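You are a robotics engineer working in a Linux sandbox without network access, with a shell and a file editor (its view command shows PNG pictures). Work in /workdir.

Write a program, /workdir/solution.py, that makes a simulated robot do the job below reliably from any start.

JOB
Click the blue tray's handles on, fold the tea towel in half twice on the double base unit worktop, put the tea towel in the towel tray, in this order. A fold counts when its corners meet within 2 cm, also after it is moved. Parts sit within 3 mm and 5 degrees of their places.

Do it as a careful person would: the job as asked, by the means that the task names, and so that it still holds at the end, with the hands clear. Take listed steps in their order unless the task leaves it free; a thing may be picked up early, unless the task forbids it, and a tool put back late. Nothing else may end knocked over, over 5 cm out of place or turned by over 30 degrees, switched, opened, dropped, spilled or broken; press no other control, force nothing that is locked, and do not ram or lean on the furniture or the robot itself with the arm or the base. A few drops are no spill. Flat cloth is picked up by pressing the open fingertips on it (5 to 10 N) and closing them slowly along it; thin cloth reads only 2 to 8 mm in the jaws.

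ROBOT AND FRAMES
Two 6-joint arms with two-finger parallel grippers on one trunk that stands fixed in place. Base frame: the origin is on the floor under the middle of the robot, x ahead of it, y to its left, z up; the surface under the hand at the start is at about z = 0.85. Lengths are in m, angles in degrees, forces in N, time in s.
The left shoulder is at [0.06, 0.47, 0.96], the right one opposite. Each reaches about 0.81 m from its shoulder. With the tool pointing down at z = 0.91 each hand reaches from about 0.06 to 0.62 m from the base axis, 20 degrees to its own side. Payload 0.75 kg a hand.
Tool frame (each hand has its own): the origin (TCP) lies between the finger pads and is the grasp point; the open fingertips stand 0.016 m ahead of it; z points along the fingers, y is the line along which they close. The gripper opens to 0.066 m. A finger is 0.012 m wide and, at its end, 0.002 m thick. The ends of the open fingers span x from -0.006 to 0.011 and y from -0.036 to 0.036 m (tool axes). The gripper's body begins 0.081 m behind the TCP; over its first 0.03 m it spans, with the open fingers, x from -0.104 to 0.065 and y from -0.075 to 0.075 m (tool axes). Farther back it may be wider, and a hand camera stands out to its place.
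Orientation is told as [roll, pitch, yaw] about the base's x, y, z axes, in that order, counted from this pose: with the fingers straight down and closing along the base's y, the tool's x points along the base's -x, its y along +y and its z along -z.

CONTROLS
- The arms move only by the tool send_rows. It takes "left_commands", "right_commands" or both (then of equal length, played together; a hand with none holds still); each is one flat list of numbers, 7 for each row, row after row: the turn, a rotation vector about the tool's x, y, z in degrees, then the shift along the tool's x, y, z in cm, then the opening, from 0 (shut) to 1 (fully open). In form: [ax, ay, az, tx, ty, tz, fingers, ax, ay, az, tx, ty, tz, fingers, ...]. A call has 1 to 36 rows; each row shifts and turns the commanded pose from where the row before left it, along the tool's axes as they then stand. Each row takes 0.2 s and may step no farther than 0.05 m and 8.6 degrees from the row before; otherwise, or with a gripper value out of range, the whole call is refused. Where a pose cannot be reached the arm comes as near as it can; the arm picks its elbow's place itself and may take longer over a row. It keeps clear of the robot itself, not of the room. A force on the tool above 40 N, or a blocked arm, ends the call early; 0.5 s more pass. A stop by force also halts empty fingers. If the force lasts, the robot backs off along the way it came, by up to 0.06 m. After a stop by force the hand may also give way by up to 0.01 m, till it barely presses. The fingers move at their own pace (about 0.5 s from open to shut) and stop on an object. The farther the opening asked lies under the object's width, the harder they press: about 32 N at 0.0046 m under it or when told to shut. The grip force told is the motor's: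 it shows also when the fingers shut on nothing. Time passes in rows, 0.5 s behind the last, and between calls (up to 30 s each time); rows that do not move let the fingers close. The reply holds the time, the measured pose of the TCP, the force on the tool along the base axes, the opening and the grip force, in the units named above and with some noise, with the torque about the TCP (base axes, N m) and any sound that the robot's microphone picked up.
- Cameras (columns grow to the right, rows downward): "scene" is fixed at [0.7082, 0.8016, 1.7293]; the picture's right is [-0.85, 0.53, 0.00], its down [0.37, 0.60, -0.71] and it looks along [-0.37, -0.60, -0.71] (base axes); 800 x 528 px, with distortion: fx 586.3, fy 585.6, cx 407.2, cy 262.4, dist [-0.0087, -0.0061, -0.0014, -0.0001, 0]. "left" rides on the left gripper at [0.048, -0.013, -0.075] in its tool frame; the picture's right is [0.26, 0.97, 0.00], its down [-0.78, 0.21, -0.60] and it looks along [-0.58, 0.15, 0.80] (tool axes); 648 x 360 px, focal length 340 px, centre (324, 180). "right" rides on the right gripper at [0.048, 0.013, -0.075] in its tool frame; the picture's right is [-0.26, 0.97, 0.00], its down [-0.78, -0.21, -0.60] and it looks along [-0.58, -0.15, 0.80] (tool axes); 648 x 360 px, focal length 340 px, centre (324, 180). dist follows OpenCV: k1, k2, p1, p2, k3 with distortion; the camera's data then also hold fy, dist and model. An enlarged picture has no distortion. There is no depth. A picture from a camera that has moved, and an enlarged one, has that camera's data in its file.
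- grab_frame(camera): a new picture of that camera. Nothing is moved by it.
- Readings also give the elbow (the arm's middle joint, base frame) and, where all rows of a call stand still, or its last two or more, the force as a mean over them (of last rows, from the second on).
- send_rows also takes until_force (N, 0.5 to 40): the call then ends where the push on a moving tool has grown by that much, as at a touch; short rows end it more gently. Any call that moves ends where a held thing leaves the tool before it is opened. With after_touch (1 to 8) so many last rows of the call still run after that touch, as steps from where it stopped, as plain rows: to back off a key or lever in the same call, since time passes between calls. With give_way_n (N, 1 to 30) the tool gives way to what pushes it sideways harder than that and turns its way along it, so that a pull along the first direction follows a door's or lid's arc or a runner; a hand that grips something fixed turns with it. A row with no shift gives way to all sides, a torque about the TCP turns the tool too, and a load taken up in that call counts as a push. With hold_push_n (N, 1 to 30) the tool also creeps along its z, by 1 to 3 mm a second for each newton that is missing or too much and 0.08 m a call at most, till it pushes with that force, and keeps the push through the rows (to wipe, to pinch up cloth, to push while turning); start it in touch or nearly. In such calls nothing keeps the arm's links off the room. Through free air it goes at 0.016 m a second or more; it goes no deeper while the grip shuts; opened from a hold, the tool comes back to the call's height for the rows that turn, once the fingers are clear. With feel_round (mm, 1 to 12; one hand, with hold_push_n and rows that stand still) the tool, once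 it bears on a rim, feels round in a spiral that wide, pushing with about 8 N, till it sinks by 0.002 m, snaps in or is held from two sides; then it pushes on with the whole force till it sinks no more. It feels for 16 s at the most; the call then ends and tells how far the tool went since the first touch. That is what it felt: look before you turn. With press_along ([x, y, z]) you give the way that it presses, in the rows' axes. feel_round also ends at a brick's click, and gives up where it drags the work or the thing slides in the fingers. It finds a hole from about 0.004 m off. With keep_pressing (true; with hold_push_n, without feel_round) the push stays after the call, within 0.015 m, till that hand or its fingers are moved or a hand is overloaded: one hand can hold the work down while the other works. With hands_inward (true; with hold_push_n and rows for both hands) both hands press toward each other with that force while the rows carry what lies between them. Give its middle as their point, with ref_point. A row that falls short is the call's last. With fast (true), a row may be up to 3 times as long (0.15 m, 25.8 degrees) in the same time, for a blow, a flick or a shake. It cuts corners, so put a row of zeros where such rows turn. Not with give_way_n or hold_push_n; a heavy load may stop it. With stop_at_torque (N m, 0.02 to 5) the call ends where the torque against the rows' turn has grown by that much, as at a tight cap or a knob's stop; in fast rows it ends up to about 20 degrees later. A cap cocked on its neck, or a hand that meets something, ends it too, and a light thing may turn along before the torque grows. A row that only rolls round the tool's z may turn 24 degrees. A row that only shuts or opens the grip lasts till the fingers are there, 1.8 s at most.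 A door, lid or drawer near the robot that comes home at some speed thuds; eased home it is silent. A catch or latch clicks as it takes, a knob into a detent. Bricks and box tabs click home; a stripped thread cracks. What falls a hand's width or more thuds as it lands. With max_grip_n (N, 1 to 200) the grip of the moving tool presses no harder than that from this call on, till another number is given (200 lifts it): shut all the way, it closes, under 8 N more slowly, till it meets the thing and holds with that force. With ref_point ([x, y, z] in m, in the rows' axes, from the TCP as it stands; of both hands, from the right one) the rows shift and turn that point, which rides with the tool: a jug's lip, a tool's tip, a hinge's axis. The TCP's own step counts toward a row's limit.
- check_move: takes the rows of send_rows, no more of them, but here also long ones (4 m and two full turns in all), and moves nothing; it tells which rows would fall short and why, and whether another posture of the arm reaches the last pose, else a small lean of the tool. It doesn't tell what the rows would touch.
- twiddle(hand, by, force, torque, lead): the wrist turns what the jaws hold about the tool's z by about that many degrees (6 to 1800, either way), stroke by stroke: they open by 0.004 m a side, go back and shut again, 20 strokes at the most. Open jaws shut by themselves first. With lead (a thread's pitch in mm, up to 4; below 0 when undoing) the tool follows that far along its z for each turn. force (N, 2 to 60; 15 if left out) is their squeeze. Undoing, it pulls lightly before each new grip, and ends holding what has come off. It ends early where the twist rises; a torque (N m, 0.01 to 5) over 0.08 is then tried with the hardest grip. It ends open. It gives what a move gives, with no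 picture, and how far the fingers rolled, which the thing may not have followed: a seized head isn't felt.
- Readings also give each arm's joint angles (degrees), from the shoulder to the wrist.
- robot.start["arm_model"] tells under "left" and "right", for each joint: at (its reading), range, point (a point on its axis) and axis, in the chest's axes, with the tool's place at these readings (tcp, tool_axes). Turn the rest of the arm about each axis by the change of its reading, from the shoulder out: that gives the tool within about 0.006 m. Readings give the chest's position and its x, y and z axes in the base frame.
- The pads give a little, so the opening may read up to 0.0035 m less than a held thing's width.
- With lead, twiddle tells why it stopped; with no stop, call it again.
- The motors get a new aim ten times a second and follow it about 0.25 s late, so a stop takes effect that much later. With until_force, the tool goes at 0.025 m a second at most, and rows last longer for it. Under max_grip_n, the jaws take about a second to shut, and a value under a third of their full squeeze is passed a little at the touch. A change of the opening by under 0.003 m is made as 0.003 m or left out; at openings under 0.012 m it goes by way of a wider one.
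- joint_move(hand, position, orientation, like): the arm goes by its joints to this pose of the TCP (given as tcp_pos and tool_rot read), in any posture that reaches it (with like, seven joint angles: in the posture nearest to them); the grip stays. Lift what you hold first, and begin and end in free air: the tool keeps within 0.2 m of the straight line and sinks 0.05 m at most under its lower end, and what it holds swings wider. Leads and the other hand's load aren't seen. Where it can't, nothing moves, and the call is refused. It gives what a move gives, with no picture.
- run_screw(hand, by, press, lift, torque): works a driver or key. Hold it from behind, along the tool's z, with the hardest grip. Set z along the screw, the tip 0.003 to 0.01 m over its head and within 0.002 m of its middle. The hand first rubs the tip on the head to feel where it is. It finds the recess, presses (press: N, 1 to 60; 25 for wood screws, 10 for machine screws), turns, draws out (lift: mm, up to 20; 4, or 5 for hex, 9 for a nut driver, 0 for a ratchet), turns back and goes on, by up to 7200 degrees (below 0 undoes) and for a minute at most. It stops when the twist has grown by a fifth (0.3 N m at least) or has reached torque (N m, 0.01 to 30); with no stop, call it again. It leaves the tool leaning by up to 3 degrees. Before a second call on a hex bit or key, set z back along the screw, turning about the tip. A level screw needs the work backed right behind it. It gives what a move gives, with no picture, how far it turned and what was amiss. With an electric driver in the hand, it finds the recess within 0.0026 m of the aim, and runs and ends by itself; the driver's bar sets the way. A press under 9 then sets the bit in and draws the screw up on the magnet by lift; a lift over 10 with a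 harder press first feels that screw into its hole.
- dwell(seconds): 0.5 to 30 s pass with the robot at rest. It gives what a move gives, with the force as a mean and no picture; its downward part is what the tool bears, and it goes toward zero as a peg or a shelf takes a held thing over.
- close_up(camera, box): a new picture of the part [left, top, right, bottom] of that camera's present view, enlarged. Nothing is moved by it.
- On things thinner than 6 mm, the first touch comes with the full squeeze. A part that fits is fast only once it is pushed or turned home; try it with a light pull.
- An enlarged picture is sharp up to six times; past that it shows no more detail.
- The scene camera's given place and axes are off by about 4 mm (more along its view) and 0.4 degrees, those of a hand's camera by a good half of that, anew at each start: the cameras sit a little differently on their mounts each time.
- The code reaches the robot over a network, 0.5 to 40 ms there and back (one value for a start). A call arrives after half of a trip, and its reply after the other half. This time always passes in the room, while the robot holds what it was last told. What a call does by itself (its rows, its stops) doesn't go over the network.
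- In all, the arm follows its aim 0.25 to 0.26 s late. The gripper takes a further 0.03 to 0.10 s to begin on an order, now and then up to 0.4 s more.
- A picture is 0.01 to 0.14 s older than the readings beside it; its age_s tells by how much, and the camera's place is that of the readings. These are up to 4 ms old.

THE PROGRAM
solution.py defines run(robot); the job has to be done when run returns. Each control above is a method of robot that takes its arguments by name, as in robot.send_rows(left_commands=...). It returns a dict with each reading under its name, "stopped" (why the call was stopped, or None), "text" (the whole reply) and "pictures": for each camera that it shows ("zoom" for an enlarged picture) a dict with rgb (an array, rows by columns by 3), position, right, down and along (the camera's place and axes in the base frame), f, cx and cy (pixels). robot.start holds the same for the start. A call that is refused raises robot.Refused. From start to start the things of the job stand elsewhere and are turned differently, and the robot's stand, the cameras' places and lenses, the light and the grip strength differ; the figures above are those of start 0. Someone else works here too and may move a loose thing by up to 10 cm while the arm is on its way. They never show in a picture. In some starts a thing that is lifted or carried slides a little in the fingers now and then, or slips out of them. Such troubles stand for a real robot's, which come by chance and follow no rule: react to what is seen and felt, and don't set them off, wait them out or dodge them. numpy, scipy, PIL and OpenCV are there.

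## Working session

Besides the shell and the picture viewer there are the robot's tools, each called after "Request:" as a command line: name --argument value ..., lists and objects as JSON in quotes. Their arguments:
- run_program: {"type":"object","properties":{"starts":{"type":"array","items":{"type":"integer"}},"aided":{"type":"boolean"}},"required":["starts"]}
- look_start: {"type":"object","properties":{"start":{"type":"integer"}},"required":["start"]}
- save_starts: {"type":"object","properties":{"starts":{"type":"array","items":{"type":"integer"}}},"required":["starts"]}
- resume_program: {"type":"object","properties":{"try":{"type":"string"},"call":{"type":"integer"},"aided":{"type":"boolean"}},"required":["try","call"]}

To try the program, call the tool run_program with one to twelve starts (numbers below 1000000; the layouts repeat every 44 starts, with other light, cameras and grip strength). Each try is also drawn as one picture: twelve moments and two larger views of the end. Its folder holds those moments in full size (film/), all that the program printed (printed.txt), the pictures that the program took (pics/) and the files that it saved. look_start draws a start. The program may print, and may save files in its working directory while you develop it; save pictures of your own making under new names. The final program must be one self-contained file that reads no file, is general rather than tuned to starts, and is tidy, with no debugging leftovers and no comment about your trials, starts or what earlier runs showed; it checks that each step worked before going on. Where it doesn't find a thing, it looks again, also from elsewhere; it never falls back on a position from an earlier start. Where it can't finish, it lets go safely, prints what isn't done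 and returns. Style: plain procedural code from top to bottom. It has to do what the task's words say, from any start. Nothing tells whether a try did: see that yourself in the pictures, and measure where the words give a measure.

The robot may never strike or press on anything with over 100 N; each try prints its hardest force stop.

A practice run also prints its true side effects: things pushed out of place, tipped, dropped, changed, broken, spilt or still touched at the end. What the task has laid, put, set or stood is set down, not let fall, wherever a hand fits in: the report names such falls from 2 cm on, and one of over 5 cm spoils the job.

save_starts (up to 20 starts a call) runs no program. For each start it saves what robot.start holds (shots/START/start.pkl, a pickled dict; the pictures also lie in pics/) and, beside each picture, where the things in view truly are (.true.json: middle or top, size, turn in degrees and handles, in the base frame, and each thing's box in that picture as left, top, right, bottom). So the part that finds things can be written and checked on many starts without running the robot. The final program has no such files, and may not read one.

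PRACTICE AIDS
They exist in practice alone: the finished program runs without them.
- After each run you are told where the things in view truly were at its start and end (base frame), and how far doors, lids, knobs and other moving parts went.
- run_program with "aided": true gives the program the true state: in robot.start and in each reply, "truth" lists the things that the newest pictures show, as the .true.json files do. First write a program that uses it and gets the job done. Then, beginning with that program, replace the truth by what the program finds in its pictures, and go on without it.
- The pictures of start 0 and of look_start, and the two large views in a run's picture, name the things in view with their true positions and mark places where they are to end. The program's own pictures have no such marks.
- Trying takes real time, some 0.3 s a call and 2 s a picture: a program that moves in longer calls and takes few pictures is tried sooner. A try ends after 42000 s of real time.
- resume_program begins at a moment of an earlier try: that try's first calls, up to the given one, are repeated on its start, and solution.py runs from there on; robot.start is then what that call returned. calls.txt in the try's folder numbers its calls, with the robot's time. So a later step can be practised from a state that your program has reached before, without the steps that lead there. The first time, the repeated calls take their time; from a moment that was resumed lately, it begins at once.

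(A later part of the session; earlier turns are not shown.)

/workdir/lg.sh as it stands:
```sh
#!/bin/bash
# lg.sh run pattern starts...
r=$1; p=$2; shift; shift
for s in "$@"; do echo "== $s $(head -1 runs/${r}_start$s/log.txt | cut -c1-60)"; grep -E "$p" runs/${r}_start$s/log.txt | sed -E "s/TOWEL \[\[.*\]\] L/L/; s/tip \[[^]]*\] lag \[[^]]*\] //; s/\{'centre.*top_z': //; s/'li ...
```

Request:
run_program --starts '[3,335,526,49,97,192,600,611,622,633,645,656]' --aided true

```text
start 3: the program ran to its end; ended at 297 s after 194 calls; force stops 0; side effects: none; picture: runs/028_start3/film.png
truly, at the start (base frame, m): towel tray middle [0.404, -0.266, 0.876], turned -91.0 degrees; tray handle middle [0.395, -0.211, 0.877], turned -95.0 degrees; tray handle middle [0.393, -0.301, 0.877], turned -87.0 degrees; tea towel middle [0.469, 0.101, 0.851], its own corners [[0.287, 0.276, 0.855], [0.333, -0.084, 0.854], [0.632, -0.063, 0.852], [0.587, 0.297, 0.851]], 100% lying open; double base unit worktop top [0.598, 0.235, 0.85], turned -90.0 degrees; cloth tray top [0.404, -0.266, 0.854], turned -91.0 degrees; kettle switch middle [0.6, -0.319, 0.888], turned to 0.0 degrees (shut 0.0, open 14.0); kettle lid middle [0.709, -0.303, 1.065], turned to -0.0 degrees (shut 0.0, open 82.0); electric kettle middle [0.699, -0.33, 0.964], turned -110.0 degrees; mug middle [0.59, -0.49, 0.897], turned -120.0 degrees; kettle base middle [0.71, -0.3, 0.861], turned -110.0 degrees
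truly, at the end (base frame, m): towel tray middle [0.405, -0.267, 0.876], turned -91.0 degrees; tray handle middle [0.408, -0.139, 0.913], turned -91.0 degrees; tray handle middle [0.403, -0.395, 0.913], turned -91.0 degrees; tea towel middle [0.401, -0.268, 0.859], its own corners [[0.305, -0.199, 0.866], [0.314, -0.206, 0.861], [0.313, -0.189, 0.863], [0.309, -0.204, 0.855]], 29% lying open; cloth tray top [0.405, -0.267, 0.854], turned -91.0 degrees; steel mixing bowl middle [0.43, 0.44, 0.912], turned -90.0 degrees
truly, parts that move: kettle switch turns from 0 (shut) to 14 (open) degrees: 0 at the start, 0 to 0 on the way, 0 at the end; kettle lid turns from 0 (shut) to 82 (open) degrees: -0 at the start, -0 to -0 on the way, -0 at the end; food waste caddy lid turns from 0 (shut) to 108 (open) degrees: -0 at the start, -0 to -0 on the way, -0 at the end; right double base unit door turns from 0 (shut) to 108 (open) degrees: 0 at the start, 0 to 0 on the way, 0 at the end; food waste caddy handle turns from -94 (shut) to 94 (open) degrees: -94 at the start, -94 to -94 on the way, -94 at the end; left double base unit door turns from 0 (shut) to 108 (open) degrees: 0 at the start, 0 to 0 on the way, 0 at the end; top drawer slides from 0 (shut) to 565 (open) mm: 0 at the start, 0 to 0 on the way, 0 at the end; second drawer slides from 0 (shut) to 565 (open) mm: 0 at the start, 0 to 0 on the way, 0 at the end

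start 335: the program ran to its end; ended at 285 s after 187 calls; force stops 0; side effects: none; picture: runs/028_start335/film.png
truly, at the start (base frame, m): towel tray middle [0.437, -0.371, 0.876], turned -84.0 degrees; tray handle middle [0.421, -0.317, 0.877], turned -88.0 degrees; tray handle middle [0.431, -0.407, 0.877], turned -80.0 degrees; tea towel middle [0.48, 0.042, 0.851], its own corners [[0.299, 0.218, 0.855], [0.342, -0.143, 0.854], [0.642, -0.124, 0.852], [0.6, 0.237, 0.851]], 100% lying open; double base unit worktop top [0.648, 0.185, 0.85], turned -90.0 degrees; cloth tray top [0.437, -0.371, 0.854], turned -84.0 degrees; steel mixing bowl middle [0.48, 0.39, 0.912], turned -90.0 degrees; food waste caddy lid middle [0.779, 0.38, 1.045], turned to -0.0 degrees (shut 0.0, open 108.0); food waste caddy middle [0.78, 0.38, 0.944], turned -90.0 degrees
truly, at the end (base frame, m): towel tray middle [0.438, -0.371, 0.876], turned -84.0 degrees; tray handle middle [0.424, -0.244, 0.913], turned -84.0 degrees; tray handle middle [0.451, -0.498, 0.913], turned -84.0 degrees; tea towel middle [0.443, -0.365, 0.859], its own corners [[0.333, -0.312, 0.857], [0.343, -0.322, 0.86], [0.337, -0.313, 0.864], [0.345, -0.315, 0.855]], 29% lying open; double base unit worktop top [0.648, 0.185, 0.85], turned -90.0 degrees; cloth tray top [0.438, -0.371, 0.854], turned -84.0 degrees; steel mixing bowl middle [0.48, 0.39, 0.912], turned -90.0 degrees
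truly, parts that move: food waste caddy lid turns from 0 (shut) to 108 (open) degrees: -0 at the start, -0 to -0 on the way, -0 at the end; kettle switch turns from 0 (shut) to 14 (open) degrees: 0 at the start, 0 to 0 on the way, 0 at the end; kettle lid turns from 0 (shut) to 82 (open) degrees: -0 at the start, -0 to -0 on the way, -0 at the end; food waste caddy handle turns from -94 (shut) to 94 (open) degrees: -94 at the start, -94 to -94 on the way, -94 at the end; right double base unit door turns from 0 (shut) to 108 (open) degrees: 0 at the start, 0 to 0 on the way, 0 at the end; top drawer slides from 0 (shut) to 565 (open) mm: 0 at the start, 0 to 0 on the way, 0 at the end; second drawer slides from 0 (shut) to 565 (open) mm: 0 at the start, 0 to 0 on the way, 0 at the end; third drawer slides from 0 (shut) to 565 (open) mm: 0 at the start, 0 to 0 on the way, 0 at the end

start 526: the program ran to its end; ended at 293 s after 190 calls; force stops 0; side effects: none; picture: runs/028_start526/film.png
truly, at the start (base frame, m): towel tray middle [0.388, -0.36, 0.876], turned -92.0 degrees; tray handle middle [0.379, -0.305, 0.877], turned -96.0 degrees; tray handle middle [0.377, -0.395, 0.877], turned -88.0 degrees; tea towel middle [0.48, 0.051, 0.851], its own corners [[0.303, 0.231, 0.855], [0.338, -0.131, 0.854], [0.638, -0.118, 0.852], [0.604, 0.244, 0.851]], 100% lying open; double base unit worktop top [0.598, 0.185, 0.85], turned -90.0 degrees; cloth tray top [0.388, -0.36, 0.854], turned -92.0 degrees; kettle switch middle [0.6, -0.369, 0.888], turned to 0.0 degrees (shut 0.0, open 14.0); kettle lid middle [0.709, -0.353, 1.065], turned to -0.0 degrees (shut 0.0, open 82.0); mug middle [0.59, -0.54, 0.897], turned -120.0 degrees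; electric kettle middle [0.699, -0.38, 0.964], turned -110.0 degrees; kettle base middle [0.71, -0.35, 0.861], turned -110.0 degrees; steel mixing bowl middle [0.43, 0.39, 0.912], turned -90.0 degrees
truly, at the end (base frame, m): towel tray middle [0.388, -0.358, 0.876], turned -92.0 degrees; tray handle middle [0.391, -0.23, 0.913], turned -92.0 degrees; tray handle middle [0.384, -0.486, 0.913], turned -92.0 degrees; tea towel middle [0.397, -0.354, 0.859], its own corners [[0.29, -0.296, 0.855], [0.306, -0.307, 0.86], [0.302, -0.287, 0.863], [0.297, -0.298, 0.855]], 29% lying open; double base unit worktop top [0.598, 0.185, 0.85], turned -90.0 degrees; cloth tray top [0.388, -0.358, 0.854], turned -92.0 degrees; steel mixing bowl middle [0.43, 0.39, 0.912], turned -90.0 degrees
truly, parts that move: kettle switch turns from 0 (shut) to 14 (open) degrees: 0 at the start, 0 to 0 on the way, 0 at the end; kettle lid turns from 0 (shut) to 82 (open) degrees: -0 at the start, -0 to -0 on the way, -0 at the end; food waste caddy lid turns from 0 (shut) to 108 (open) degrees: -0 at the start, -0 to -0 on the way, -0 at the end; right double base unit door turns from 0 (shut) to 108 (open) degrees: 0 at the start, 0 to 0 on the way, 0 at the end; food waste caddy handle turns from -94 (shut) to 94 (open) degrees: -94 at the start, -94 to -94 on the way, -94 at the end; left double base unit door turns from 0 (shut) to 108 (open) degrees: 0 at the start, 0 to 0 on the way, 0 at the end; top drawer slides from 0 (shut) to 565 (open) mm: 0 at the start, 0 to 0 on the way, 0 at the end; second drawer slides from 0 (shut) to 565 (open) mm: 0 at the start, 0 to 0 on the way, 0 at the end

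start 49: the program ran to its end; ended at 326 s after 215 calls; force stops 0; side effects: none; picture: runs/028_start49/film.png
truly, at the start (base frame, m): towel tray middle [0.381, -0.292, 0.876], turned -91.0 degrees; tray handle middle [0.372, -0.237, 0.877], turned -95.0 degrees; tray handle middle [0.371, -0.327, 0.877], turned -87.0 degrees; tea towel middle [0.475, 0.094, 0.851], its own corners [[0.287, 0.262, 0.855], [0.345, -0.097, 0.854], [0.644, -0.064, 0.852], [0.586, 0.294, 0.851]], 100% lying open; double base unit worktop top [0.598, 0.235, 0.85], turned -90.0 degrees; cloth tray top [0.381, -0.292, 0.854], turned -91.0 degrees; kettle switch middle [0.6, -0.319, 0.888], turned to 0.0 degrees (shut 0.0, open 14.0); kettle lid middle [0.709, -0.304, 1.065], turned to -0.0 degrees (shut 0.0, open 82.0); mug middle [0.59, -0.49, 0.897], turned -120.0 degrees
truly, at the end (base frame, m): towel tray middle [0.38, -0.292, 0.876], turned -90.0 degrees; tray handle middle [0.38, -0.164, 0.913], turned -90.0 degrees; tray handle middle [0.38, -0.42, 0.913], turned -90.0 degrees; tea towel middle [0.391, -0.288, 0.859], its own corners [[0.29, -0.223, 0.856], [0.297, -0.238, 0.861], [0.293, -0.222, 0.864], [0.298, -0.23, 0.855]], 28% lying open; double base unit worktop top [0.598, 0.235, 0.85], turned -90.0 degrees; cloth tray top [0.38, -0.292, 0.854], turned -90.0 degrees; steel mixing bowl middle [0.43, 0.44, 0.912], turned -90.0 degrees
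truly, parts that move: kettle switch turns from 0 (shut) to 14 (open) degrees: 0 at the start, 0 to 0 on the way, 0 at the end; kettle lid turns from 0 (shut) to 82 (open) degrees: -0 at the start, -0 to -0 on the way, -0 at the end; food waste caddy lid turns from 0 (shut) to 108 (open) degrees: -0 at the start, -0 to -0 on the way, -0 at the end; food waste caddy handle turns from -94 (shut) to 94 (open) degrees: -94 at the start, -94 to -94 on the way, -94 at the end; right double base unit door turns from 0 (shut) to 108 (open) degrees: 0 at the start, 0 to 0 on the way, 0 at the end; left double base unit door turns from 0 (shut) to 108 (open) degrees: 0 at the start, 0 to 0 on the way, 0 at the end; top drawer slides from 0 (shut) to 565 (open) mm: 0 at the start, 0 to 0 on the way, 0 at the end; second drawer slides from 0 (shut) to 565 (open) mm: 0 at the start, 0 to 0 on the way, 0 at the end

start 97: the program ran to its end; ended at 316 s after 200 calls; force stops 0; side effects: none; picture: runs/028_start97/film.png
truly, at the start (base frame, m): towel tray middle [0.384, -0.285, 0.876], turned -86.0 degrees; tray handle middle [0.37, -0.23, 0.877], turned -90.0 degrees; tray handle middle [0.377, -0.32, 0.877], turned -82.0 degrees; tea towel middle [0.494, 0.096, 0.851], its own corners [[0.317, 0.276, 0.855], [0.352, -0.086, 0.854], [0.652, -0.072, 0.852], [0.618, 0.289, 0.851]], 100% lying open; double base unit worktop top [0.598, 0.235, 0.85], turned -90.0 degrees; cloth tray top [0.384, -0.285, 0.854], turned -86.0 degrees; kettle switch middle [0.6, -0.319, 0.888], turned to 0.0 degrees (shut 0.0, open 14.0); kettle lid middle [0.709, -0.303, 1.065], turned to -0.0 degrees (shut 0.0, open 82.0); mug middle [0.59, -0.49, 0.897], turned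 -120.0 degrees; electric kettle middle [0.699, -0.33, 0.964], turned -110.0 degrees; kettle base middle [0.71, -0.3, 0.861], turned -110.0 degrees
truly, at the end (base frame, m): towel tray middle [0.383, -0.285, 0.876], turned -86.0 degrees; tray handle middle [0.374, -0.158, 0.913], turned -86.0 degrees; tray handle middle [0.393, -0.413, 0.913], turned -86.0 degrees; tea towel middle [0.39, -0.281, 0.859], its own corners [[0.281, -0.224, 0.855], [0.293, -0.234, 0.86], [0.286, -0.228, 0.865], [0.293, -0.227, 0.855]], 29% lying open; double base unit worktop top [0.598, 0.235, 0.85], turned -90.0 degrees; cloth tray top [0.383, -0.285, 0.854], turned -86.0 degrees; steel mixing bowl middle [0.43, 0.44, 0.912], turned -90.0 degrees
truly, parts that move: kettle switch turns from 0 (shut) to 14 (open) degrees: 0 at the start, 0 to 0 on the way, 0 at the end; kettle lid turns from 0 (shut) to 82 (open) degrees: -0 at the start, -0 to -0 on the way, -0 at the end; food waste caddy lid turns from 0 (shut) to 108 (open) degrees: -0 at the start, -0 to -0 on the way, -0 at the end; right double base unit door turns from 0 (shut) to 108 (open) degrees: 0 at the start, 0 to 0 on the way, 0 at the end; food waste caddy handle turns from -94 (shut) to 94 (open) degrees: -94 at the start, -94 to -94 on the way, -94 at the end; left double base unit door turns from 0 (shut) to 108 (open) degrees: 0 at the start, 0 to 0 on the way, 0 at the end; top drawer slides from 0 (shut) to 565 (open) mm: 0 at the start, 0 to 0 on the way, 0 at the end; second drawer slides from 0 (shut) to 565 (open) mm: 0 at the start, 0 to 0 on the way, 0 at the end

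start 192: the program ran to its end; ended at 298 s after 197 calls; force stops 0; side effects: none; picture: runs/028_start192/film.png
truly, at the start (base frame, m): towel tray middle [0.389, -0.317, 0.876], turned 98.0 degrees; tray handle middle [0.407, -0.37, 0.877], turned 94.0 degrees; tray handle middle [0.394, -0.28, 0.877], turned 102.0 degrees; tea towel middle [0.431, 0.144, 0.851], its own corners [[0.268, 0.337, 0.855], [0.275, -0.026, 0.854], [0.576, -0.037, 0.852], [0.569, 0.327, 0.851]], 100% lying open; double base unit worktop top [0.598, 0.285, 0.85], turned -90.0 degrees; cloth tray top [0.389, -0.317, 0.854], turned 98.0 degrees; kettle switch middle [0.6, -0.269, 0.888], turned to 0.0 degrees (shut 0.0, open 14.0); kettle lid middle [0.709, -0.254, 1.065], turned to -0.0 degrees (shut 0.0, open 82.0); mug middle [0.59, -0.44, 0.897], turned -120.0 degrees
truly, at the end (base frame, m): towel tray middle [0.388, -0.316, 0.876], turned 98.0 degrees; tray handle middle [0.405, -0.442, 0.913], turned 97.0 degrees; tray handle middle [0.37, -0.189, 0.913], turned 98.0 degrees; tea towel middle [0.386, -0.317, 0.858], its own corners [[0.278, -0.262, 0.86], [0.292, -0.274, 0.862], [0.286, -0.259, 0.867], [0.285, -0.264, 0.855]], 29% lying open; double base unit worktop top [0.598, 0.285, 0.85], turned -90.0 degrees; cloth tray top [0.388, -0.316, 0.854], turned 98.0 degrees; steel mixing bowl middle [0.43, 0.49, 0.912], turned -90.0 degrees
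truly, parts that move: kettle switch turns from 0 (shut) to 14 (open) degrees: 0 at the start, 0 to 0 on the way, 0 at the end; kettle lid turns from 0 (shut) to 82 (open) degrees: -0 at the start, -0 to -0 on the way, -0 at the end; right double base unit door turns from 0 (shut) to 108 (open) degrees: 0 at the start, 0 to 0 on the way, 0 at the end; food waste caddy lid turns from 0 (shut) to 108 (open) degrees: -0 at the start, -0 to -0 on the way, -0 at the end; food waste caddy handle turns from -94 (shut) to 94 (open) degrees: -94 at the start, -94 to -94 on the way, -94 at the end; left double base unit door turns from 0 (shut) to 108 (open) degrees: 0 at the start, 0 to 0 on the way, 0 at the end; top drawer slides from 0 (shut) to 565 (open) mm: 0 at the start, 0 to 0 on the way, 0 at the end; second drawer slides from 0 (shut) to 565 (open) mm: 0 at the start, 0 to 0 on the way, 0 at the end

start 600: the program ran to its end; ended at 286 s after 190 calls; force stops 0; side effects: none; picture: runs/028_start600/film.png
truly, at the start (base frame, m): towel tray middle [0.382, -0.298, 0.876], turned -90.0 degrees; tray handle middle [0.373, -0.243, 0.877], turned -94.0 degrees; tray handle middle [0.372, -0.333, 0.877], turned -86.0 degrees; tea towel middle [0.488, 0.102, 0.851], its own corners [[0.314, 0.285, 0.855], [0.343, -0.077, 0.854], [0.643, -0.07, 0.852], [0.615, 0.292, 0.851]], 100% lying open; double base unit worktop top [0.598, 0.235, 0.85], turned -90.0 degrees; cloth tray top [0.382, -0.298, 0.854], turned -90.0 degrees; kettle switch middle [0.6, -0.319, 0.888], turned to 0.0 degrees (shut 0.0, open 14.0); kettle lid middle [0.709, -0.303, 1.065], turned to -0.0 degrees (shut 0.0, open 82.0); mug middle [0.59, -0.49, 0.897],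 turned -120.0 degrees; electric kettle middle [0.699, -0.33, 0.964], turned -110.0 degrees; kettle base middle [0.71, -0.3, 0.861], turned -110.0 degrees
truly, at the end (base frame, m): towel tray middle [0.38, -0.299, 0.876], turned -90.0 degrees; tray handle middle [0.38, -0.171, 0.913], turned -90.0 degrees; tray handle middle [0.38, -0.427, 0.913], turned -90.0 degrees; tea towel middle [0.382, -0.313, 0.859], its own corners [[0.28, -0.246, 0.855], [0.293, -0.255, 0.861], [0.289, -0.24, 0.863], [0.29, -0.255, 0.855]], 28% lying open; double base unit worktop top [0.598, 0.235, 0.85], turned -90.0 degrees; cloth tray top [0.38, -0.299, 0.854], turned -90.0 degrees; steel mixing bowl middle [0.43, 0.44, 0.912], turned -90.0 degrees
truly, parts that move: kettle switch turns from 0 (shut) to 14 (open) degrees: 0 at the start, 0 to 0 on the way, 0 at the end; kettle lid turns from 0 (shut) to 82 (open) degrees: -0 at the start, -0 to -0 on the way, -0 at the end; food waste caddy lid turns from 0 (shut) to 108 (open) degrees: -0 at the start, -0 to -0 on the way, -0 at the end; food waste caddy handle turns from -94 (shut) to 94 (open) degrees: -94 at the start, -94 to -94 on the way, -94 at the end; left double base unit door turns from 0 (shut) to 108 (open) degrees: 0 at the start, 0 to 0 on the way, 0 at the end; right double base unit door turns from 0 (shut) to 108 (open) degrees: 0 at the start, 0 to 0 on the way, 0 at the end; top drawer slides from 0 (shut) to 565 (open) mm: 0 at the start, 0 to 0 on the way, 0 at the end; second drawer slides from 0 (shut) to 565 (open) mm: 0 at the start, 0 to 0 on the way, 0 at the end

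start 611: the program ran to its end; ended at 289 s after 184 calls; force stops 0; side effects: none; picture: runs/028_start611/film.png
truly, at the start (base frame, m): towel tray middle [0.422, -0.287, 0.876], turned 171.0 degrees; tray handle middle [0.478, -0.286, 0.877], turned 167.0 degrees; tray handle middle [0.389, -0.272, 0.877], turned 175.0 degrees; tea towel middle [0.45, 0.038, 0.851], its own corners [[0.278, 0.223, 0.855], [0.303, -0.14, 0.854], [0.603, -0.136, 0.852], [0.579, 0.227, 0.851]], 100% lying open; double base unit worktop top [0.598, 0.185, 0.85], turned -90.0 degrees; cloth tray top [0.422, -0.287, 0.854], turned 171.0 degrees; kettle switch middle [0.6, -0.369, 0.888], turned to 0.0 degrees (shut 0.0, open 14.0); kettle lid middle [0.709, -0.354, 1.065], turned to -0.0 degrees (shut 0.0, open 82.0); electric kettle middle [0.699, -0.38, 0.964], turned -110.0 degrees; steel mixing bowl middle [0.43, 0.39, 0.912], turned -90.0 degrees; mug middle [0.59, -0.54, 0.897], turned -120.0 degrees
truly, at the end (base frame, m): towel tray middle [0.423, -0.289, 0.876], turned 171.0 degrees; tray handle middle [0.549, -0.31, 0.913], turned 170.0 degrees; tray handle middle [0.297, -0.269, 0.913], turned 170.0 degrees; tea towel middle [0.432, -0.294, 0.859], its own corners [[0.347, -0.212, 0.855], [0.353, -0.221, 0.86], [0.352, -0.204, 0.859], [0.357, -0.215, 0.855]], 29% lying open; double base unit worktop top [0.598, 0.185, 0.85], turned -90.0 degrees; cloth tray top [0.423, -0.289, 0.854], turned 171.0 degrees; steel mixing bowl middle [0.43, 0.39, 0.912], turned -90.0 degrees; mug middle [0.59, -0.54, 0.897], turned -120.0 degrees
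truly, parts that move: kettle switch turns from 0 (shut) to 14 (open) degrees: 0 at the start, 0 to 0 on the way, 0 at the end; kettle lid turns from 0 (shut) to 82 (open) degrees: -0 at the start, -0 to -0 on the way, -0 at the end; food waste caddy lid turns from 0 (shut) to 108 (open) degrees: -0 at the start, -0 to -0 on the way, -0 at the end; food waste caddy handle turns from -94 (shut) to 94 (open) degrees: -94 at the start, -94 to -94 on the way, -94 at the end; right double base unit door turns from 0 (shut) to 108 (open) degrees: 0 at the start, 0 to 0 on the way, 0 at the end; top drawer slides from 0 (shut) to 565 (open) mm: 0 at the start, 0 to 0 on the way, 0 at the end; second drawer slides from 0 (shut) to 565 (open) mm: 0 at the start, 0 to 0 on the way, 0 at the end; left double base unit door turns from 0 (shut) to 108 (open) degrees: 0 at the start, 0 to 0 on the way, 0 at the end

start 622: the program ran to its end; ended at 291 s after 185 calls; force stops 0; side effects: none; picture: runs/028_start622/film.png
truly, at the start (base frame, m): towel tray middle [0.394, -0.27, 0.876], turned -87.0 degrees; tray handle middle [0.381, -0.216, 0.877], turned -91.0 degrees; tray handle middle [0.385, -0.306, 0.877], turned -83.0 degrees; tea towel middle [0.449, 0.099, 0.851], its own corners [[0.27, 0.277, 0.855], [0.309, -0.084, 0.854], [0.609, -0.068, 0.852], [0.571, 0.293, 0.851]], 100% lying open; double base unit worktop top [0.598, 0.235, 0.85], turned -90.0 degrees; cloth tray top [0.394, -0.27, 0.854], turned -87.0 degrees; kettle switch middle [0.6, -0.319, 0.888], turned to 0.0 degrees (shut 0.0, open 14.0); kettle lid middle [0.709, -0.303, 1.065], turned to -0.0 degrees (shut 0.0, open 82.0); steel mixing bowl middle [0.43, 0.44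, 0.912], turned -90.0 degrees
truly, at the end (base frame, m): towel tray middle [0.394, -0.268, 0.876], turned -87.0 degrees; tray handle middle [0.387, -0.141, 0.913], turned -87.0 degrees; tray handle middle [0.402, -0.396, 0.913], turned -87.0 degrees; tea towel middle [0.402, -0.258, 0.859], its own corners [[0.294, -0.201, 0.856], [0.303, -0.215, 0.861], [0.299, -0.2, 0.863], [0.304, -0.208, 0.855]], 28% lying open; double base unit worktop top [0.598, 0.235, 0.85], turned -90.0 degrees; cloth tray top [0.394, -0.268, 0.854], turned -87.0 degrees; steel mixing bowl middle [0.43, 0.44, 0.912], turned -90.0 degrees
truly, parts that move: kettle switch turns from 0 (shut) to 14 (open) degrees: 0 at the start, 0 to 0 on the way, 0 at the end; kettle lid turns from 0 (shut) to 82 (open) degrees: -0 at the start, -0 to -0 on the way, -0 at the end; food waste caddy lid turns from 0 (shut) to 108 (open) degrees: -0 at the start, -0 to -0 on the way, -0 at the end; right double base unit door turns from 0 (shut) to 108 (open) degrees: 0 at the start, 0 to 0 on the way, 0 at the end; food waste caddy handle turns from -94 (shut) to 94 (open) degrees: -94 at the start, -94 to -94 on the way, -94 at the end; left double base unit door turns from 0 (shut) to 108 (open) degrees: 0 at the start, 0 to 0 on the way, 0 at the end; top drawer slides from 0 (shut) to 565 (open) mm: 0 at the start, 0 to 0 on the way, 0 at the end; second drawer slides from 0 (shut) to 565 (open) mm: 0 at the start, 0 to 0 on the way, 0 at the end

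start 633: the program ran to its end; ended at 293 s after 193 calls; force stops 0; side effects: none; picture: runs/028_start633/film.png
truly, at the start (base frame, m): towel tray middle [0.399, -0.309, 0.876], turned -87.0 degrees; tray handle middle [0.387, -0.254, 0.877], turned -91.0 degrees; tray handle middle [0.391, -0.344, 0.877], turned -83.0 degrees; tea towel middle [0.468, 0.088, 0.851], its own corners [[0.306, 0.282, 0.855], [0.311, -0.081, 0.854], [0.612, -0.094, 0.852], [0.607, 0.27, 0.851]], 100% lying open; double base unit worktop top [0.598, 0.235, 0.85], turned -90.0 degrees; cloth tray top [0.399, -0.309, 0.854], turned -87.0 degrees; kettle switch middle [0.6, -0.319, 0.888], turned to 0.0 degrees (shut 0.0, open 14.0); kettle lid middle [0.709, -0.304, 1.065], turned to -0.0 degrees (shut 0.0, open 82.0); mug middle [0.59, -0.49, 0.897], turned -120.0 degrees; electric kettle middle [0.699, -0.33, 0.964], turned -110.0 degrees
truly, at the end (base frame, m): towel tray middle [0.4, -0.309, 0.876], turned -87.0 degrees; tray handle middle [0.393, -0.182, 0.913], turned -87.0 degrees; tray handle middle [0.407, -0.437, 0.913], turned -87.0 degrees; tea towel middle [0.408, -0.311, 0.859], its own corners [[0.3, -0.256, 0.855], [0.313, -0.267, 0.86], [0.307, -0.25, 0.864], [0.308, -0.258, 0.855]], 29% lying open; double base unit worktop top [0.598, 0.235, 0.85], turned -90.0 degrees; cloth tray top [0.4, -0.309, 0.854], turned -87.0 degrees; steel mixing bowl middle [0.43, 0.44, 0.912], turned -90.0 degrees
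truly, parts that move: kettle switch turns from 0 (shut) to 14 (open) degrees: 0 at the start, 0 to 0 on the way, 0 at the end; kettle lid turns from 0 (shut) to 82 (open) degrees: -0 at the start, -0 to -0 on the way, -0 at the end; food waste caddy lid turns from 0 (shut) to 108 (open) degrees: -0 at the start, -0 to -0 on the way, -0 at the end; food waste caddy handle turns from -94 (shut) to 94 (open) degrees: -94 at the start, -94 to -94 on the way, -94 at the end; right double base unit door turns from 0 (shut) to 108 (open) degrees: 0 at the start, 0 to 0 on the way, 0 at the end; left double base unit door turns from 0 (shut) to 108 (open) degrees: 0 at the start, 0 to 0 on the way, 0 at the end; top drawer slides from 0 (shut) to 565 (open) mm: 0 at the start, 0 to 0 on the way, 0 at the end; second drawer slides from 0 (shut) to 565 (open) mm: 0 at the start, 0 to 0 on the way, 0 at the end

start 645: the program ran to its end; ended at 312 s after 195 calls; force stops 0; side effects: none; picture: runs/028_start645/film.png
truly, at the start (base frame, m): towel tray middle [0.378, -0.387, 0.876], turned -92.0 degrees; tray handle middle [0.37, -0.332, 0.877], turned -96.0 degrees; tray handle middle [0.367, -0.422, 0.877], turned -88.0 degrees; tea towel middle [0.443, 0.002, 0.851], its own corners [[0.273, 0.189, 0.855], [0.294, -0.174, 0.854], [0.595, -0.173, 0.852], [0.574, 0.19, 0.851]], 100% lying open; double base unit worktop top [0.598, 0.135, 0.85], turned -90.0 degrees; cloth tray top [0.378, -0.387, 0.854], turned -92.0 degrees; steel mixing bowl middle [0.43, 0.34, 0.912], turned -90.0 degrees; food waste caddy lid middle [0.729, 0.33, 1.045], turned to -0.0 degrees (shut 0.0, open 108.0); kettle switch middle [0.6, -0.419, 0.888], turned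 to 0.0 degrees (shut 0.0, open 14.0); food waste caddy middle [0.73, 0.33, 0.944], turned -90.0 degrees; kettle lid middle [0.709, -0.404, 1.065], turned to -0.0 degrees (shut 0.0, open 82.0); mug middle [0.59, -0.59, 0.897], turned -120.0 degrees
truly, at the end (base frame, m): towel tray middle [0.377, -0.389, 0.876], turned -92.0 degrees; tray handle middle [0.381, -0.261, 0.913], turned -92.0 degrees; tray handle middle [0.373, -0.517, 0.913], turned -92.0 degrees; tea towel middle [0.385, -0.382, 0.859], its own corners [[0.282, -0.319, 0.855], [0.292, -0.328, 0.86], [0.286, -0.318, 0.864], [0.293, -0.324, 0.855]], 28% lying open; double base unit worktop top [0.598, 0.135, 0.85], turned -90.0 degrees; cloth tray top [0.377, -0.389, 0.854], turned -92.0 degrees; steel mixing bowl middle [0.43, 0.34, 0.912], turned -90.0 degrees; mug middle [0.59, -0.59, 0.897], turned -120.0 degrees
truly, parts that move: food waste caddy lid turns from 0 (shut) to 108 (open) degrees: -0 at the start, -0 to -0 on the way, -0 at the end; kettle switch turns from 0 (shut) to 14 (open) degrees: 0 at the start, 0 to 0 on the way, 0 at the end; kettle lid turns from 0 (shut) to 82 (open) degrees: -0 at the start, -0 to -0 on the way, -0 at the end; right double base unit door turns from 0 (shut) to 108 (open) degrees: 0 at the start, 0 to 0 on the way, 0 at the end; food waste caddy handle turns from -94 (shut) to 94 (open) degrees: -94 at the start, -94 to -94 on the way, -94 at the end; left double base unit door turns from 0 (shut) to 108 (open) degrees: 0 at the start, 0 to 0 on the way, 0 at the end; top drawer slides from 0 (shut) to 565 (open) mm: 0 at the start, 0 to 0 on the way, 0 at the end; second drawer slides from 0 (shut) to 565 (open) mm: 0 at the start, 0 to 0 on the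 way, 0 at the end

start 656: the program ran to its end; ended at 296 s after 199 calls; force stops 0; side effects: none; picture: runs/028_start656/film.png
truly, at the start (base frame, m): towel tray middle [0.429, -0.411, 0.876], turned -89.0 degrees; tray handle middle [0.418, -0.356, 0.877], turned -93.0 degrees; tray handle middle [0.42, -0.446, 0.877], turned -85.0 degrees; tea towel middle [0.526, 0.0, 0.851], its own corners [[0.362, 0.192, 0.855], [0.371, -0.171, 0.854], [0.672, -0.18, 0.852], [0.662, 0.183, 0.851]], 100% lying open; double base unit worktop top [0.648, 0.135, 0.85], turned -90.0 degrees; cloth tray top [0.429, -0.411, 0.854], turned -89.0 degrees; steel mixing bowl middle [0.48, 0.34, 0.912], turned -90.0 degrees; food waste caddy lid middle [0.779, 0.33, 1.045], turned to -0.0 degrees (shut 0.0, open 108.0); kettle switch middle [0.65, -0.419, 0.888], turned to 0.0 degrees (shut 0.0, open 14.0); mug middle [0.64, -0.59, 0.897], turned -120.0 degrees; food waste caddy middle [0.78, 0.33, 0.944], turned -90.0 degrees
truly, at the end (base frame, m): towel tray middle [0.428, -0.411, 0.876], turned -89.0 degrees; tray handle middle [0.426, -0.283, 0.913], turned -89.0 degrees; tray handle middle [0.429, -0.539, 0.913], turned -89.0 degrees; tea towel middle [0.435, -0.403, 0.858], its own corners [[0.332, -0.344, 0.856], [0.336, -0.355, 0.86], [0.333, -0.339, 0.863], [0.341, -0.352, 0.855]], 29% lying open; double base unit worktop top [0.648, 0.135, 0.85], turned -90.0 degrees; cloth tray top [0.428, -0.411, 0.854], turned -89.0 degrees; steel mixing bowl middle [0.48, 0.34, 0.912], turned -90.0 degrees
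truly, parts that move: food waste caddy lid turns from 0 (shut) to 108 (open) degrees: -0 at the start, -0 to -0 on the way, -0 at the end; kettle switch turns from 0 (shut) to 14 (open) degrees: 0 at the start, 0 to 0 on the way, 0 at the end; right double base unit door turns from 0 (shut) to 108 (open) degrees: 0 at the start, 0 to 0 on the way, 0 at the end; kettle lid turns from 0 (shut) to 82 (open) degrees: -0 at the start, -0 to -0 on the way, -0 at the end; food waste caddy handle turns from -94 (shut) to 94 (open) degrees: -94 at the start, -94 to -94 on the way, -94 at the end; left double base unit door turns from 0 (shut) to 108 (open) degrees: 0 at the start, 0 to 0 on the way, 0 at the end; top drawer slides from 0 (shut) to 565 (open) mm: 0 at the start, 0 to 0 on the way, 0 at the end; second drawer slides from 0 (shut) to 565 (open) mm: 0 at the start, 0 to 0 on the way, 0 at the end
```

```bash
cd /workdir; W=260 ./lg.sh 028 'STOP|RES1|RES2|HELD3|END|SNAPS|UNDONE|HANG|LAID' 3 335 526 49 97 192 600 611 622 633 645 656
```

```text
== 3 0.0 P {'flop': 0.008, 'flop2': 0.004, 'lag2': 0.006, 'bias2'
101.7 SNAPS 2 [(26, 0), (63, 0), (63, 0)]
131.0    STOP None | left hand out of reach, approached as far as the arm can: row 1 (row 1: the arm would meet the robot's body; short by 0.009 m and 0.0 degrees)
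156.9 RES1 left miss [9, 4, 3] aimed [12, 6] tip-low [-15, -8, 10] tab [-1, 10, 16] hand [0, 0] low moved [0, 0] [3, 0] [0, 0]
156.9 RES1 right miss [-17, 8, 3] aimed [-12, 7] tip-low [-34, 21, 8] tab [1, -9, 14] hand [-1, -1] low moved [1, 1] [0, -1] [0, 0]
236.5 RES2 max 21 [[6,-2,-2],[-3,6,3],[-2,-12,3],[0,8,-3]] miss [-6, -6, 6] tip-low [-24, 15, 8] tab [[0, -8, 11], [-2, -25, 17]] hand [-1, -1] low moved [4, 3] [2, -1] [1, 0] yaw -8.8
271.8 HELD3 max 23 [[-4,-3,2],[5,-3,-3],[-5,10,8],[5,-5,-8]] [[11, 4, -33], [12, 1, -23], [-2, 1, -36], [15, 4, -20]]
275.6 HANG max 24 [[-3,-5,0],[3,1,-5],[-3,1,13],[2,1,-10]] tabs [-32, -23, -36, -20] w 0.0036
288.6 LAID max 22 [[-4,1,4],[1,-5,-5],[5,8,9],[-2,-4,-9]] [-13, -2, 26]
296.6 END max 17 [[-5,1,5],[4,-7,0],[3,11,2],[-1,-5,-6]] [66, 93, 11] pale -0.88
296.6 UNDONE []
== 335 0.0 P {'flop': 0.008, 'flop2': 0.004, 'lag2': 0.006, 'bias2'
105.4 SNAPS 2 [(26, 0), (63, 0), (63, 0)]
159.3 RES1 left miss [8, 9, 1] aimed [12, 6] tip-low [-11, -3, 8] tab [1, 13, 15] hand [-1, 0] low moved [-2, 0] [0, 0] [0, 1]
159.3 RES1 right miss [-10, 10, 1] aimed [-12, 7] tip-low [-35, 21, 10] tab [-1, -8, 15] hand [0, 1] low moved [2, 1] [3, 0] [0, 0]
214.4 RES2 max 15 [[4,-6,-4],[-1,6,2],[2,-6,6],[-4,5,-4]] miss [0, 1, 8] tip-low [-17, 18, 13] tab [[-1, -7, 8], [-2, -18, 14]] hand [1, 2] low moved [2, 1] [4, -1] [0, 0] yaw -7.1
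259.2 HELD3 max 20 [[-5,0,3],[3,-3,-2],[-4,2,8],[6,2,-9]] [[1, 2, -31], [5, 0, -23], [-1, -2, -34], [1, 3, -15]]
263.0 HANG max 19 [[-5,-4,2],[4,0,-4],[-3,-5,7],[4,9,-5]] tabs [-32, -22, -34, -15] w 0.0034
276.7 LAID max 18 [[-4,1,4],[-1,-4,-4],[1,2,8],[4,2,-10]] [-13, 1, 23]
285.1 END max 14 [[-7,4,-2],[4,-7,1],[-3,3,5],[5,1,-4]] [66, 95, 9] pale -0.82
285.1 UNDONE []
== 526 0.0 P {'flop': 0.008, 'flop2': 0.004, 'lag2': 0.006, 'bias2'
99.2 SNAPS 2 [(26, 0), (63, 0), (63, 0)]
128.7    STOP None | left hand out of reach, approached as far as the arm can: row 1 (row 1: the arm would meet the robot's body; short by 0.003 m and 0.0 degrees)
154.4 RES1 left miss [7, 0, 4] aimed [12, 6] tip-low [-7, -13, 9] tab [1, 11, 13] hand [1, 0] low moved [-3, 0] [0, 0] [0, 0]
154.4 RES1 right miss [-20, 9, 1] aimed [-12, 7] tip-low [-36, 19, 7] tab [0, -5, 17] hand [-2, -1] low moved [3, 0] [0, 0] [0, 0]
232.3 RES2 max 21 [[8,-3,-3],[-4,11,1],[-4,-10,4],[1,3,-4]] miss [-8, 1, 6] tip-low [-24, 22, 11] tab [[-2, -4, 9], [-5, -24, 18]] hand [0, 1] low moved [4, 3] [3, -3] [1, 0] yaw -11.8
267.3 HELD3 max 21 [[-5,-5,3],[8,-3,-5],[-4,10,7],[2,-3,-3]] [[9, 1, -32], [9, -2, -17], [-6, -2, -32], [9, 1, -22]]
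271.1 HANG max 21 [[-4,-7,1],[6,2,-8],[-3,4,11],[1,0,-5]] tabs [-29, -14, -28, -19] w 0.0037
284.6 LAID max 23 [[-6,-1,5],[1,-7,-9],[5,8,8],[-1,-1,-3]] [-14, 0, 21]
292.8 END max 21 [[-9,1,-3],[7,-10,2],[3,10,5],[-2,-1,-3]] [61, 91, 8] pale -0.76
292.8 UNDONE []
== 49 0.0 P {'flop': 0.008, 'flop2': 0.004, 'lag2': 0.006, 'bias2'
105.7 SNAPS 2 [(26, 0), (63, 0), (63, 0)]
160.5 RES1 left miss [9, 6, 2] aimed [12, 6] tip-low [-15, -8, 10] tab [0, 13, 20] hand [1, 0] low moved [-1, 0] [0, 0] [0, 0]
160.5 RES1 right miss [-15, 8, 2] aimed [-12, 7] tip-low [-32, 22, 6] tab [0, -10, 15] hand [-1, 1] low moved [0, 0] [0, 0] [0, 0]
255.5 RES2 max 16 [[4,-5,-3],[0,8,2],[1,-8,5],[-4,4,-4]] miss [1, 1, 7] tip-low [-17, 18, 13] tab [[-1, -6, 8], [-3, -20, 17]] hand [0, -1] low moved [3, 3] [1, -2] [0, 0] yaw -7.1
300.6 HELD3 max 19 [[-4,1,3],[4,-6,-4],[-5,5,8],[5,1,-8]] [[4, 2, -26], [12, 1, -16], [-1, -1, -30], [6, 3, -12]]
304.5 HANG max 19 [[-4,-2,4],[3,-1,-7],[-2,-2,11],[2,6,-6]] tabs [-26, -16, -29, -12] w 0.0036
317.5 LAID max 19 [[-2,3,5],[-2,-7,-5],[1,4,10],[2,0,-9]] [-11, -2, 18]
325.7 END max 17 [[-5,5,-3],[3,-10,2],[-2,6,5],[4,-2,-4]] [62, 88, 9] pale -0.72
325.7 UNDONE []
== 97 0.0 P {'flop': 0.008, 'flop2': 0.004, 'lag2': 0.006, 'bias2'
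104.0 SNAPS 2 [(26, 0), (63, 0), (63, 0)]
134.2    STOP None | left hand out of reach, approached as far as the arm can: row 1 (row 1: the arm would meet the robot's body; short by 0.004 m and 0.0 degrees)
159.7 RES1 left miss [6, 10, 1] aimed [12, 6] tip-low [-19, -4, 11] tab [0, 13, 16] hand [0, 0] low moved [-4, 0] [1, -1] [0, 0]
159.7 RES1 right miss [-10, 11, 0] aimed [-12, 7] tip-low [-31, 25, 7] tab [0, -8, 16] hand [1, 2] low moved [4, 0] [-1, -2] [1, 1]
256.1 RES2 max 16 [[6,-6,-4],[-2,7,1],[2,-2,6],[-6,1,-5]] miss [0, 5, 8] tip-low [-19, 18, 13] tab [[0, -5, 7], [-3, -14, 15]] hand [0, 1] low moved [4, 2] [4, -2] [0, 0] yaw -8.7
290.8 HELD3 max 15 [[-7,1,4],[4,-3,-3],[-2,-1,7],[4,3,-6]] [[-4, 3, -33], [2, 0, -21], [-2, -3, -32], [-4, 2, -18]]
294.6 HANG max 15 [[-5,-3,5],[3,0,-5],[1,-5,5],[2,7,-3]] tabs [-33, -21, -32, -18] w 0.0036
307.8 LAID max 15 [[-3,4,5],[0,-4,-5],[0,-2,6],[4,2,-8]] [-8, 4, 24]
316.1 END max 16 [[-7,4,-4],[5,-6,1],[-2,0,6],[5,1,-4]] [66, 91, 9] pale -0.81
316.1 UNDONE []
== 192 0.0 P {'flop': 0.008, 'flop2': 0.004, 'lag2': 0.006, 'bias2'
105.3 SNAPS 2 [(26, 0), (63, 0), (63, 0)]
134.8    STOP None | left hand out of reach, approached as far as the arm can: row 1 (row 1: the arm would meet the robot's body; short by 0.011 m and 0.0 degrees)
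159.8 RES1 left miss [7, 7, 1] aimed [12, 6] tip-low [-11, -6, 9] tab [1, 11, 13] hand [0, 0] low moved [-2, 0] [1, 0] [-1, 0]
159.8 RES1 right miss [-16, 10, 2] aimed [-12, 7] tip-low [-33, 19, 8] tab [-1, -7, 15] hand [0, 0] low moved [2, 1] [0, 0] [0, -1]
237.3 RES2 max 17 [[6,-3,-4],[-2,9,4],[-2,-8,6],[-2,3,-4]] miss [-4, 1, 9] tip-low [-22, 19, 11] tab [[-2, -6, 5], [-6, -22, 11]] hand [-3, 0] low moved [3, 3] [2, -2] [1, 0] yaw -9.1
272.9 HELD3 max 17 [[-5,-2,2],[5,-4,-4],[-4,6,7],[4,1,-5]] [[5, 2, -32], [9, -1, -21], [-3, -2, -34], [4, 1, -20]]
276.7 HANG max 19 [[-3,-5,2],[4,1,-8],[-1,-1,10],[1,4,-4]] tabs [-31, -18, -32, -19] w 0.0038
290.0 LAID max 18 [[-5,1,4],[1,-5,-7],[3,5,8],[2,1,-6]] [-12, 0, 23]
298.5 END max 19 [[-7,3,-1],[7,-9,1],[1,6,6],[0,1,-6]] [67, 92, 11] pale -0.88
298.5 UNDONE []
== 600 0.0 P {'flop': 0.008, 'flop2': 0.004, 'lag2': 0.006, 'bias2'
103.0 SNAPS 2 [(26, 0), (63, 0), (63, 0)]
159.3 RES1 left miss [11, 6, 3] aimed [12, 6] tip-low [-4, -10, 9] tab [0, 16, 11] hand [0, 0] low moved [-3, 0] [1, 0] [0, 0]
159.3 RES1 right miss [-15, 8, 4] aimed [-12, 7] tip-low [-31, 21, 8] tab [-1, -7, 12] hand [0, 1] low moved [3, 1] [0, -1] [0, 0]
214.4 RES2 max 21 [[6,-3,-4],[-2,5,2],[0,-10,4],[-2,8,-4]] miss [-3, -6, 7] tip-low [-21, 14, 14] tab [[-2, -8, 7], [-2, -23, 12]] hand [0, 2] low moved [6, 4] [1, -2] [1, 0] yaw -7.2
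260.2 HELD3 max 24 [[-4,-3,2],[4,-3,-2],[-6,7,9],[6,-3,-9]] [[10, 2, -24], [12, -1, -15], [0, -1, -29], [12, 3, -9]]
263.9 HANG max 23 [[-3,-5,1],[4,1,-4],[-3,-2,12],[2,6,-9]] tabs [-24, -15, -28, -9] w 0.0032
277.3 LAID max 22 [[-3,1,4],[0,-5,-4],[3,7,10],[-1,-3,-10]] [-15, -4, 14]
285.6 END max 17 [[-8,3,-3],[5,-6,3],[1,9,5],[2,-6,-3]] [59, 92, 8] pale -0.88
285.6 UNDONE []
== 611 0.0 P {'flop': 0.008, 'flop2': 0.004, 'lag2': 0.006, 'bias2'
111.9 SNAPS 2 [(26, 0), (63, 0), (63, 0)]
166.8 RES1 left miss [4, 8, 0] aimed [12, 6] tip-low [-12, -9, 8] tab [0, 16, 15] hand [-1, -1] low moved [-3, 0] [-1, -1] [-1, 0]
166.8 RES1 right miss [-15, 9, 0] aimed [-12, 7] tip-low [-43, 22, 9] tab [2, -9, 17] hand [1, 1] low moved [3, 1] [8, 0] [-1, -1]
227.5 RES2 max 17 [[4,-2,-2],[0,8,3],[2,-9,1],[-6,4,-2]] miss [2, -2, 4] tip-low [-17, 19, 12] tab [[1, -7, 7], [-1, -22, 14]] hand [0, 1] low moved [0, 0] [4, -1] [0, -1] yaw -6.9
263.1 HELD3 max 22 [[-2,-3,1],[3,-5,-2],[-7,6,9],[7,3,-8]] [[11, 2, -25], [14, 1, -20], [1, 0, -33], [7, 2, -12]]
267.0 HANG max 22 [[-2,-3,-1],[3,-1,-5],[-4,-3,12],[3,8,-5]] tabs [-25, -20, -33, -12] w 0.0036
280.6 LAID max 21 [[-4,-1,1],[-3,-5,-4],[2,6,11],[5,1,-9]] [-7, 0, 17]
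288.5 END max 17 [[-5,1,-2],[1,-8,3],[0,9,2],[5,-2,-2]] [81, -64, 7] pale -0.73
288.5 UNDONE []
== 622 0.0 P {'flop': 0.008, 'flop2': 0.004, 'lag2': 0.006, 'bias2'
106.8 SNAPS 2 [(26, 0), (63, 0), (63, 0)]
135.2    STOP None | left hand out of reach, approached as far as the arm can: row 1 (row 1: the arm would meet the robot's body; short by 0.006 m and 0.0 degrees)
161.3 RES1 left miss [12, 6, 2] aimed [12, 6] tip-low [-5, -10, 9] tab [1, 15, 10] hand [0, 0] low moved [-3, 0] [2, 0] [0, 0]
161.3 RES1 right miss [-13, 8, 3] aimed [-12, 7] tip-low [-30, 20, 7] tab [-1, -7, 14] hand [1, 0] low moved [3, 1] [0, -1] [-1, 0]
231.9 RES2 max 16 [[4,-6,-3],[0,8,2],[0,-8,4],[-2,6,-4]] miss [-1, 0, 7] tip-low [-22, 20, 13] tab [[-1, -3, 12], [-3, -16, 18]] hand [1, 2] low moved [2, 1] [4, -2] [-1, -1] yaw -7.7
266.3 HELD3 max 18 [[-5,1,3],[4,-6,-3],[-4,5,7],[6,-1,-8]] [[1, 2, -31], [9, 0, -22], [-3, -2, -32], [5, 2, -16]]
270.1 HANG max 19 [[-4,-3,4],[3,-2,-6],[-2,-2,10],[2,5,-8]] tabs [-29, -20, -31, -14] w 0.0036
282.9 LAID max 18 [[-1,4,6],[-2,-6,-5],[2,4,8],[2,-1,-9]] [-11, 0, 23]
291.4 END max 17 [[-6,5,-3],[3,-9,2],[-1,6,4],[4,-2,-4]] [63, 93, 9] pale -0.83
291.4 UNDONE []
== 633 0.0 P {'flop': 0.008, 'flop2': 0.004, 'lag2': 0.006, 'bias2'
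105.2 SNAPS 2 [(26, 0), (63, 0), (63, 0)]
134.0    STOP None | left hand out of reach, approached as far as the arm can: row 1 (row 1: the arm would meet the robot's body; short by 0.01 m and 0.0 degrees)
134.8    STOP None | left hand out of reach, approached as far as the arm can: row 1 (row 1: the arm would meet the robot's body; short by 0.023 m and 1.0 degrees)
159.3 RES1 left miss [6, 5, 2] aimed [12, 6] tip-low [-11, -10, 9] tab [1, 14, 12] hand [-1, 0] low moved [-3, 0] [1, 0] [-1, 0]
159.3 RES1 right miss [-17, 11, 2] aimed [-12, 7] tip-low [-33, 22, 7] tab [0, -7, 15] hand [-1, 1] low moved [2, 1] [0, 0] [0, -1]
232.1 RES2 max 19 [[6,-3,-3],[-3,10,3],[-1,-9,5],[-1,3,-4]] miss [-4, 0, 8] tip-low [-21, 23, 13] tab [[0, -7, 6], [-1, -24, 16]] hand [1, 3] low moved [4, 3] [3, -2] [1, -1] yaw -6.3
267.1 HELD3 max 20 [[-5,-2,2],[6,-4,-5],[-5,8,7],[3,-1,-5]] [[8, 3, -29], [12, 0, -17], [-2, 0, -31], [8, 2, -18]]
270.9 HANG max 20 [[-3,-5,1],[4,2,-8],[-2,-1,11],[1,3,-4]] tabs [-28, -15, -30, -17] w 0.0036
284.3 LAID max 21 [[-5,-1,4],[0,-7,-8],[2,7,8],[2,0,-6]] [-12, -3, 20]
292.6 END max 18 [[-7,2,-3],[6,-9,2],[0,8,6],[1,0,-3]] [60, 90, 9] pale -0.78
292.6 UNDONE []
== 645 0.0 P {'flop': 0.008, 'flop2': 0.004, 'lag2': 0.006, 'bias2'
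102.0 SNAPS 2 [(26, 0), (63, 0), (63, 0)]
156.1 RES1 left miss [9, 7, 1] aimed [12, 6] tip-low [-11, -5, 9] tab [1, 14, 12] hand [0, 1] low moved [-1, 0] [0, 0] [0, 1]
156.1 RES1 right miss [-11, 11, 2] aimed [-12, 7] tip-low [-31, 21, 8] tab [-1, -10, 15] hand [0, 2] low moved [1, 0] [-1, 1] [0, 0]
250.6 RES2 max 16 [[4,-4,-3],[-2,6,3],[2,-7,4],[-5,6,-3]] miss [0, -2, 6] tip-low [-21, 20, 13] tab [[-1, -7, 11], [-3, -19, 19]] hand [-1, 1] low moved [4, 3] [1, -2] [0, 0] yaw -9.6
286.2 HELD3 max 19 [[-5,0,2],[3,-3,-2],[-5,3,7],[6,0,-8]] [[1, 3, -28], [5, 0, -20], [-3, 0, -32], [3, 2, -14]]
290.0 HANG max 18 [[-4,-3,3],[2,0,-4],[-2,-3,9],[2,7,-6]] tabs [-28, -19, -31, -13] w 0.0036
303.6 LAID max 19 [[-3,2,4],[0,-4,-4],[1,2,9],[3,-1,-10]] [-10, 3, 22]
311.7 END max 14 [[-6,3,-3],[4,-6,2],[-2,4,6],[5,-2,-3]] [62, 91, 9] pale -0.86
311.7 UNDONE []
== 656 0.0 P {'flop': 0.008, 'flop2': 0.004, 'lag2': 0.006, 'bias2'
99.7 SNAPS 2 [(26, 0), (63, 0), (63, 0)]
154.4 RES1 left miss [10, 6, 3] aimed [12, 6] tip-low [-9, -9, 13] tab [-2, 15, 13] hand [2, -2] low moved [-3, 0] [0, -1] [0, 0]
154.4 RES1 right miss [-16, 8, 2] aimed [-12, 7] tip-low [-34, 19, 9] tab [0, -8, 15] hand [-1, -1] low moved [1, 0] [2, -1] [0, -1]
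234.8 RES2 max 20 [[3,-3,-2],[1,6,2],[1,-10,4],[-4,7,-3]] miss [2, -4, 6] tip-low [-20, 17, 13] tab [[0, -5, 12], [-4, -21, 18]] hand [0, 1] low moved [6, 4] [2, -2] [0, 0] yaw -11.1
269.9 HELD3 max 26 [[-4,1,1],[2,-4,-2],[-7,7,9],[8,-2,-10]] [[2, 4, -28], [8, 2, -23], [-5, 0, -35], [7, 3, -12]]
273.7 HANG max 25 [[-4,-2,2],[3,-2,-4],[-4,-3,12],[5,6,-10]] tabs [-28, -23, -34, -13] w 0.0034
287.7 LAID max 24 [[-1,3,3],[-2,-5,-1],[1,6,11],[2,-4,-11]] [-11, 1, 24]
296.0 END max 17 [[-4,4,-2],[1,-8,2],[-3,8,5],[6,-5,-3]] [65, 92, 9] pale -0.75
296.0 UNDONE []
```

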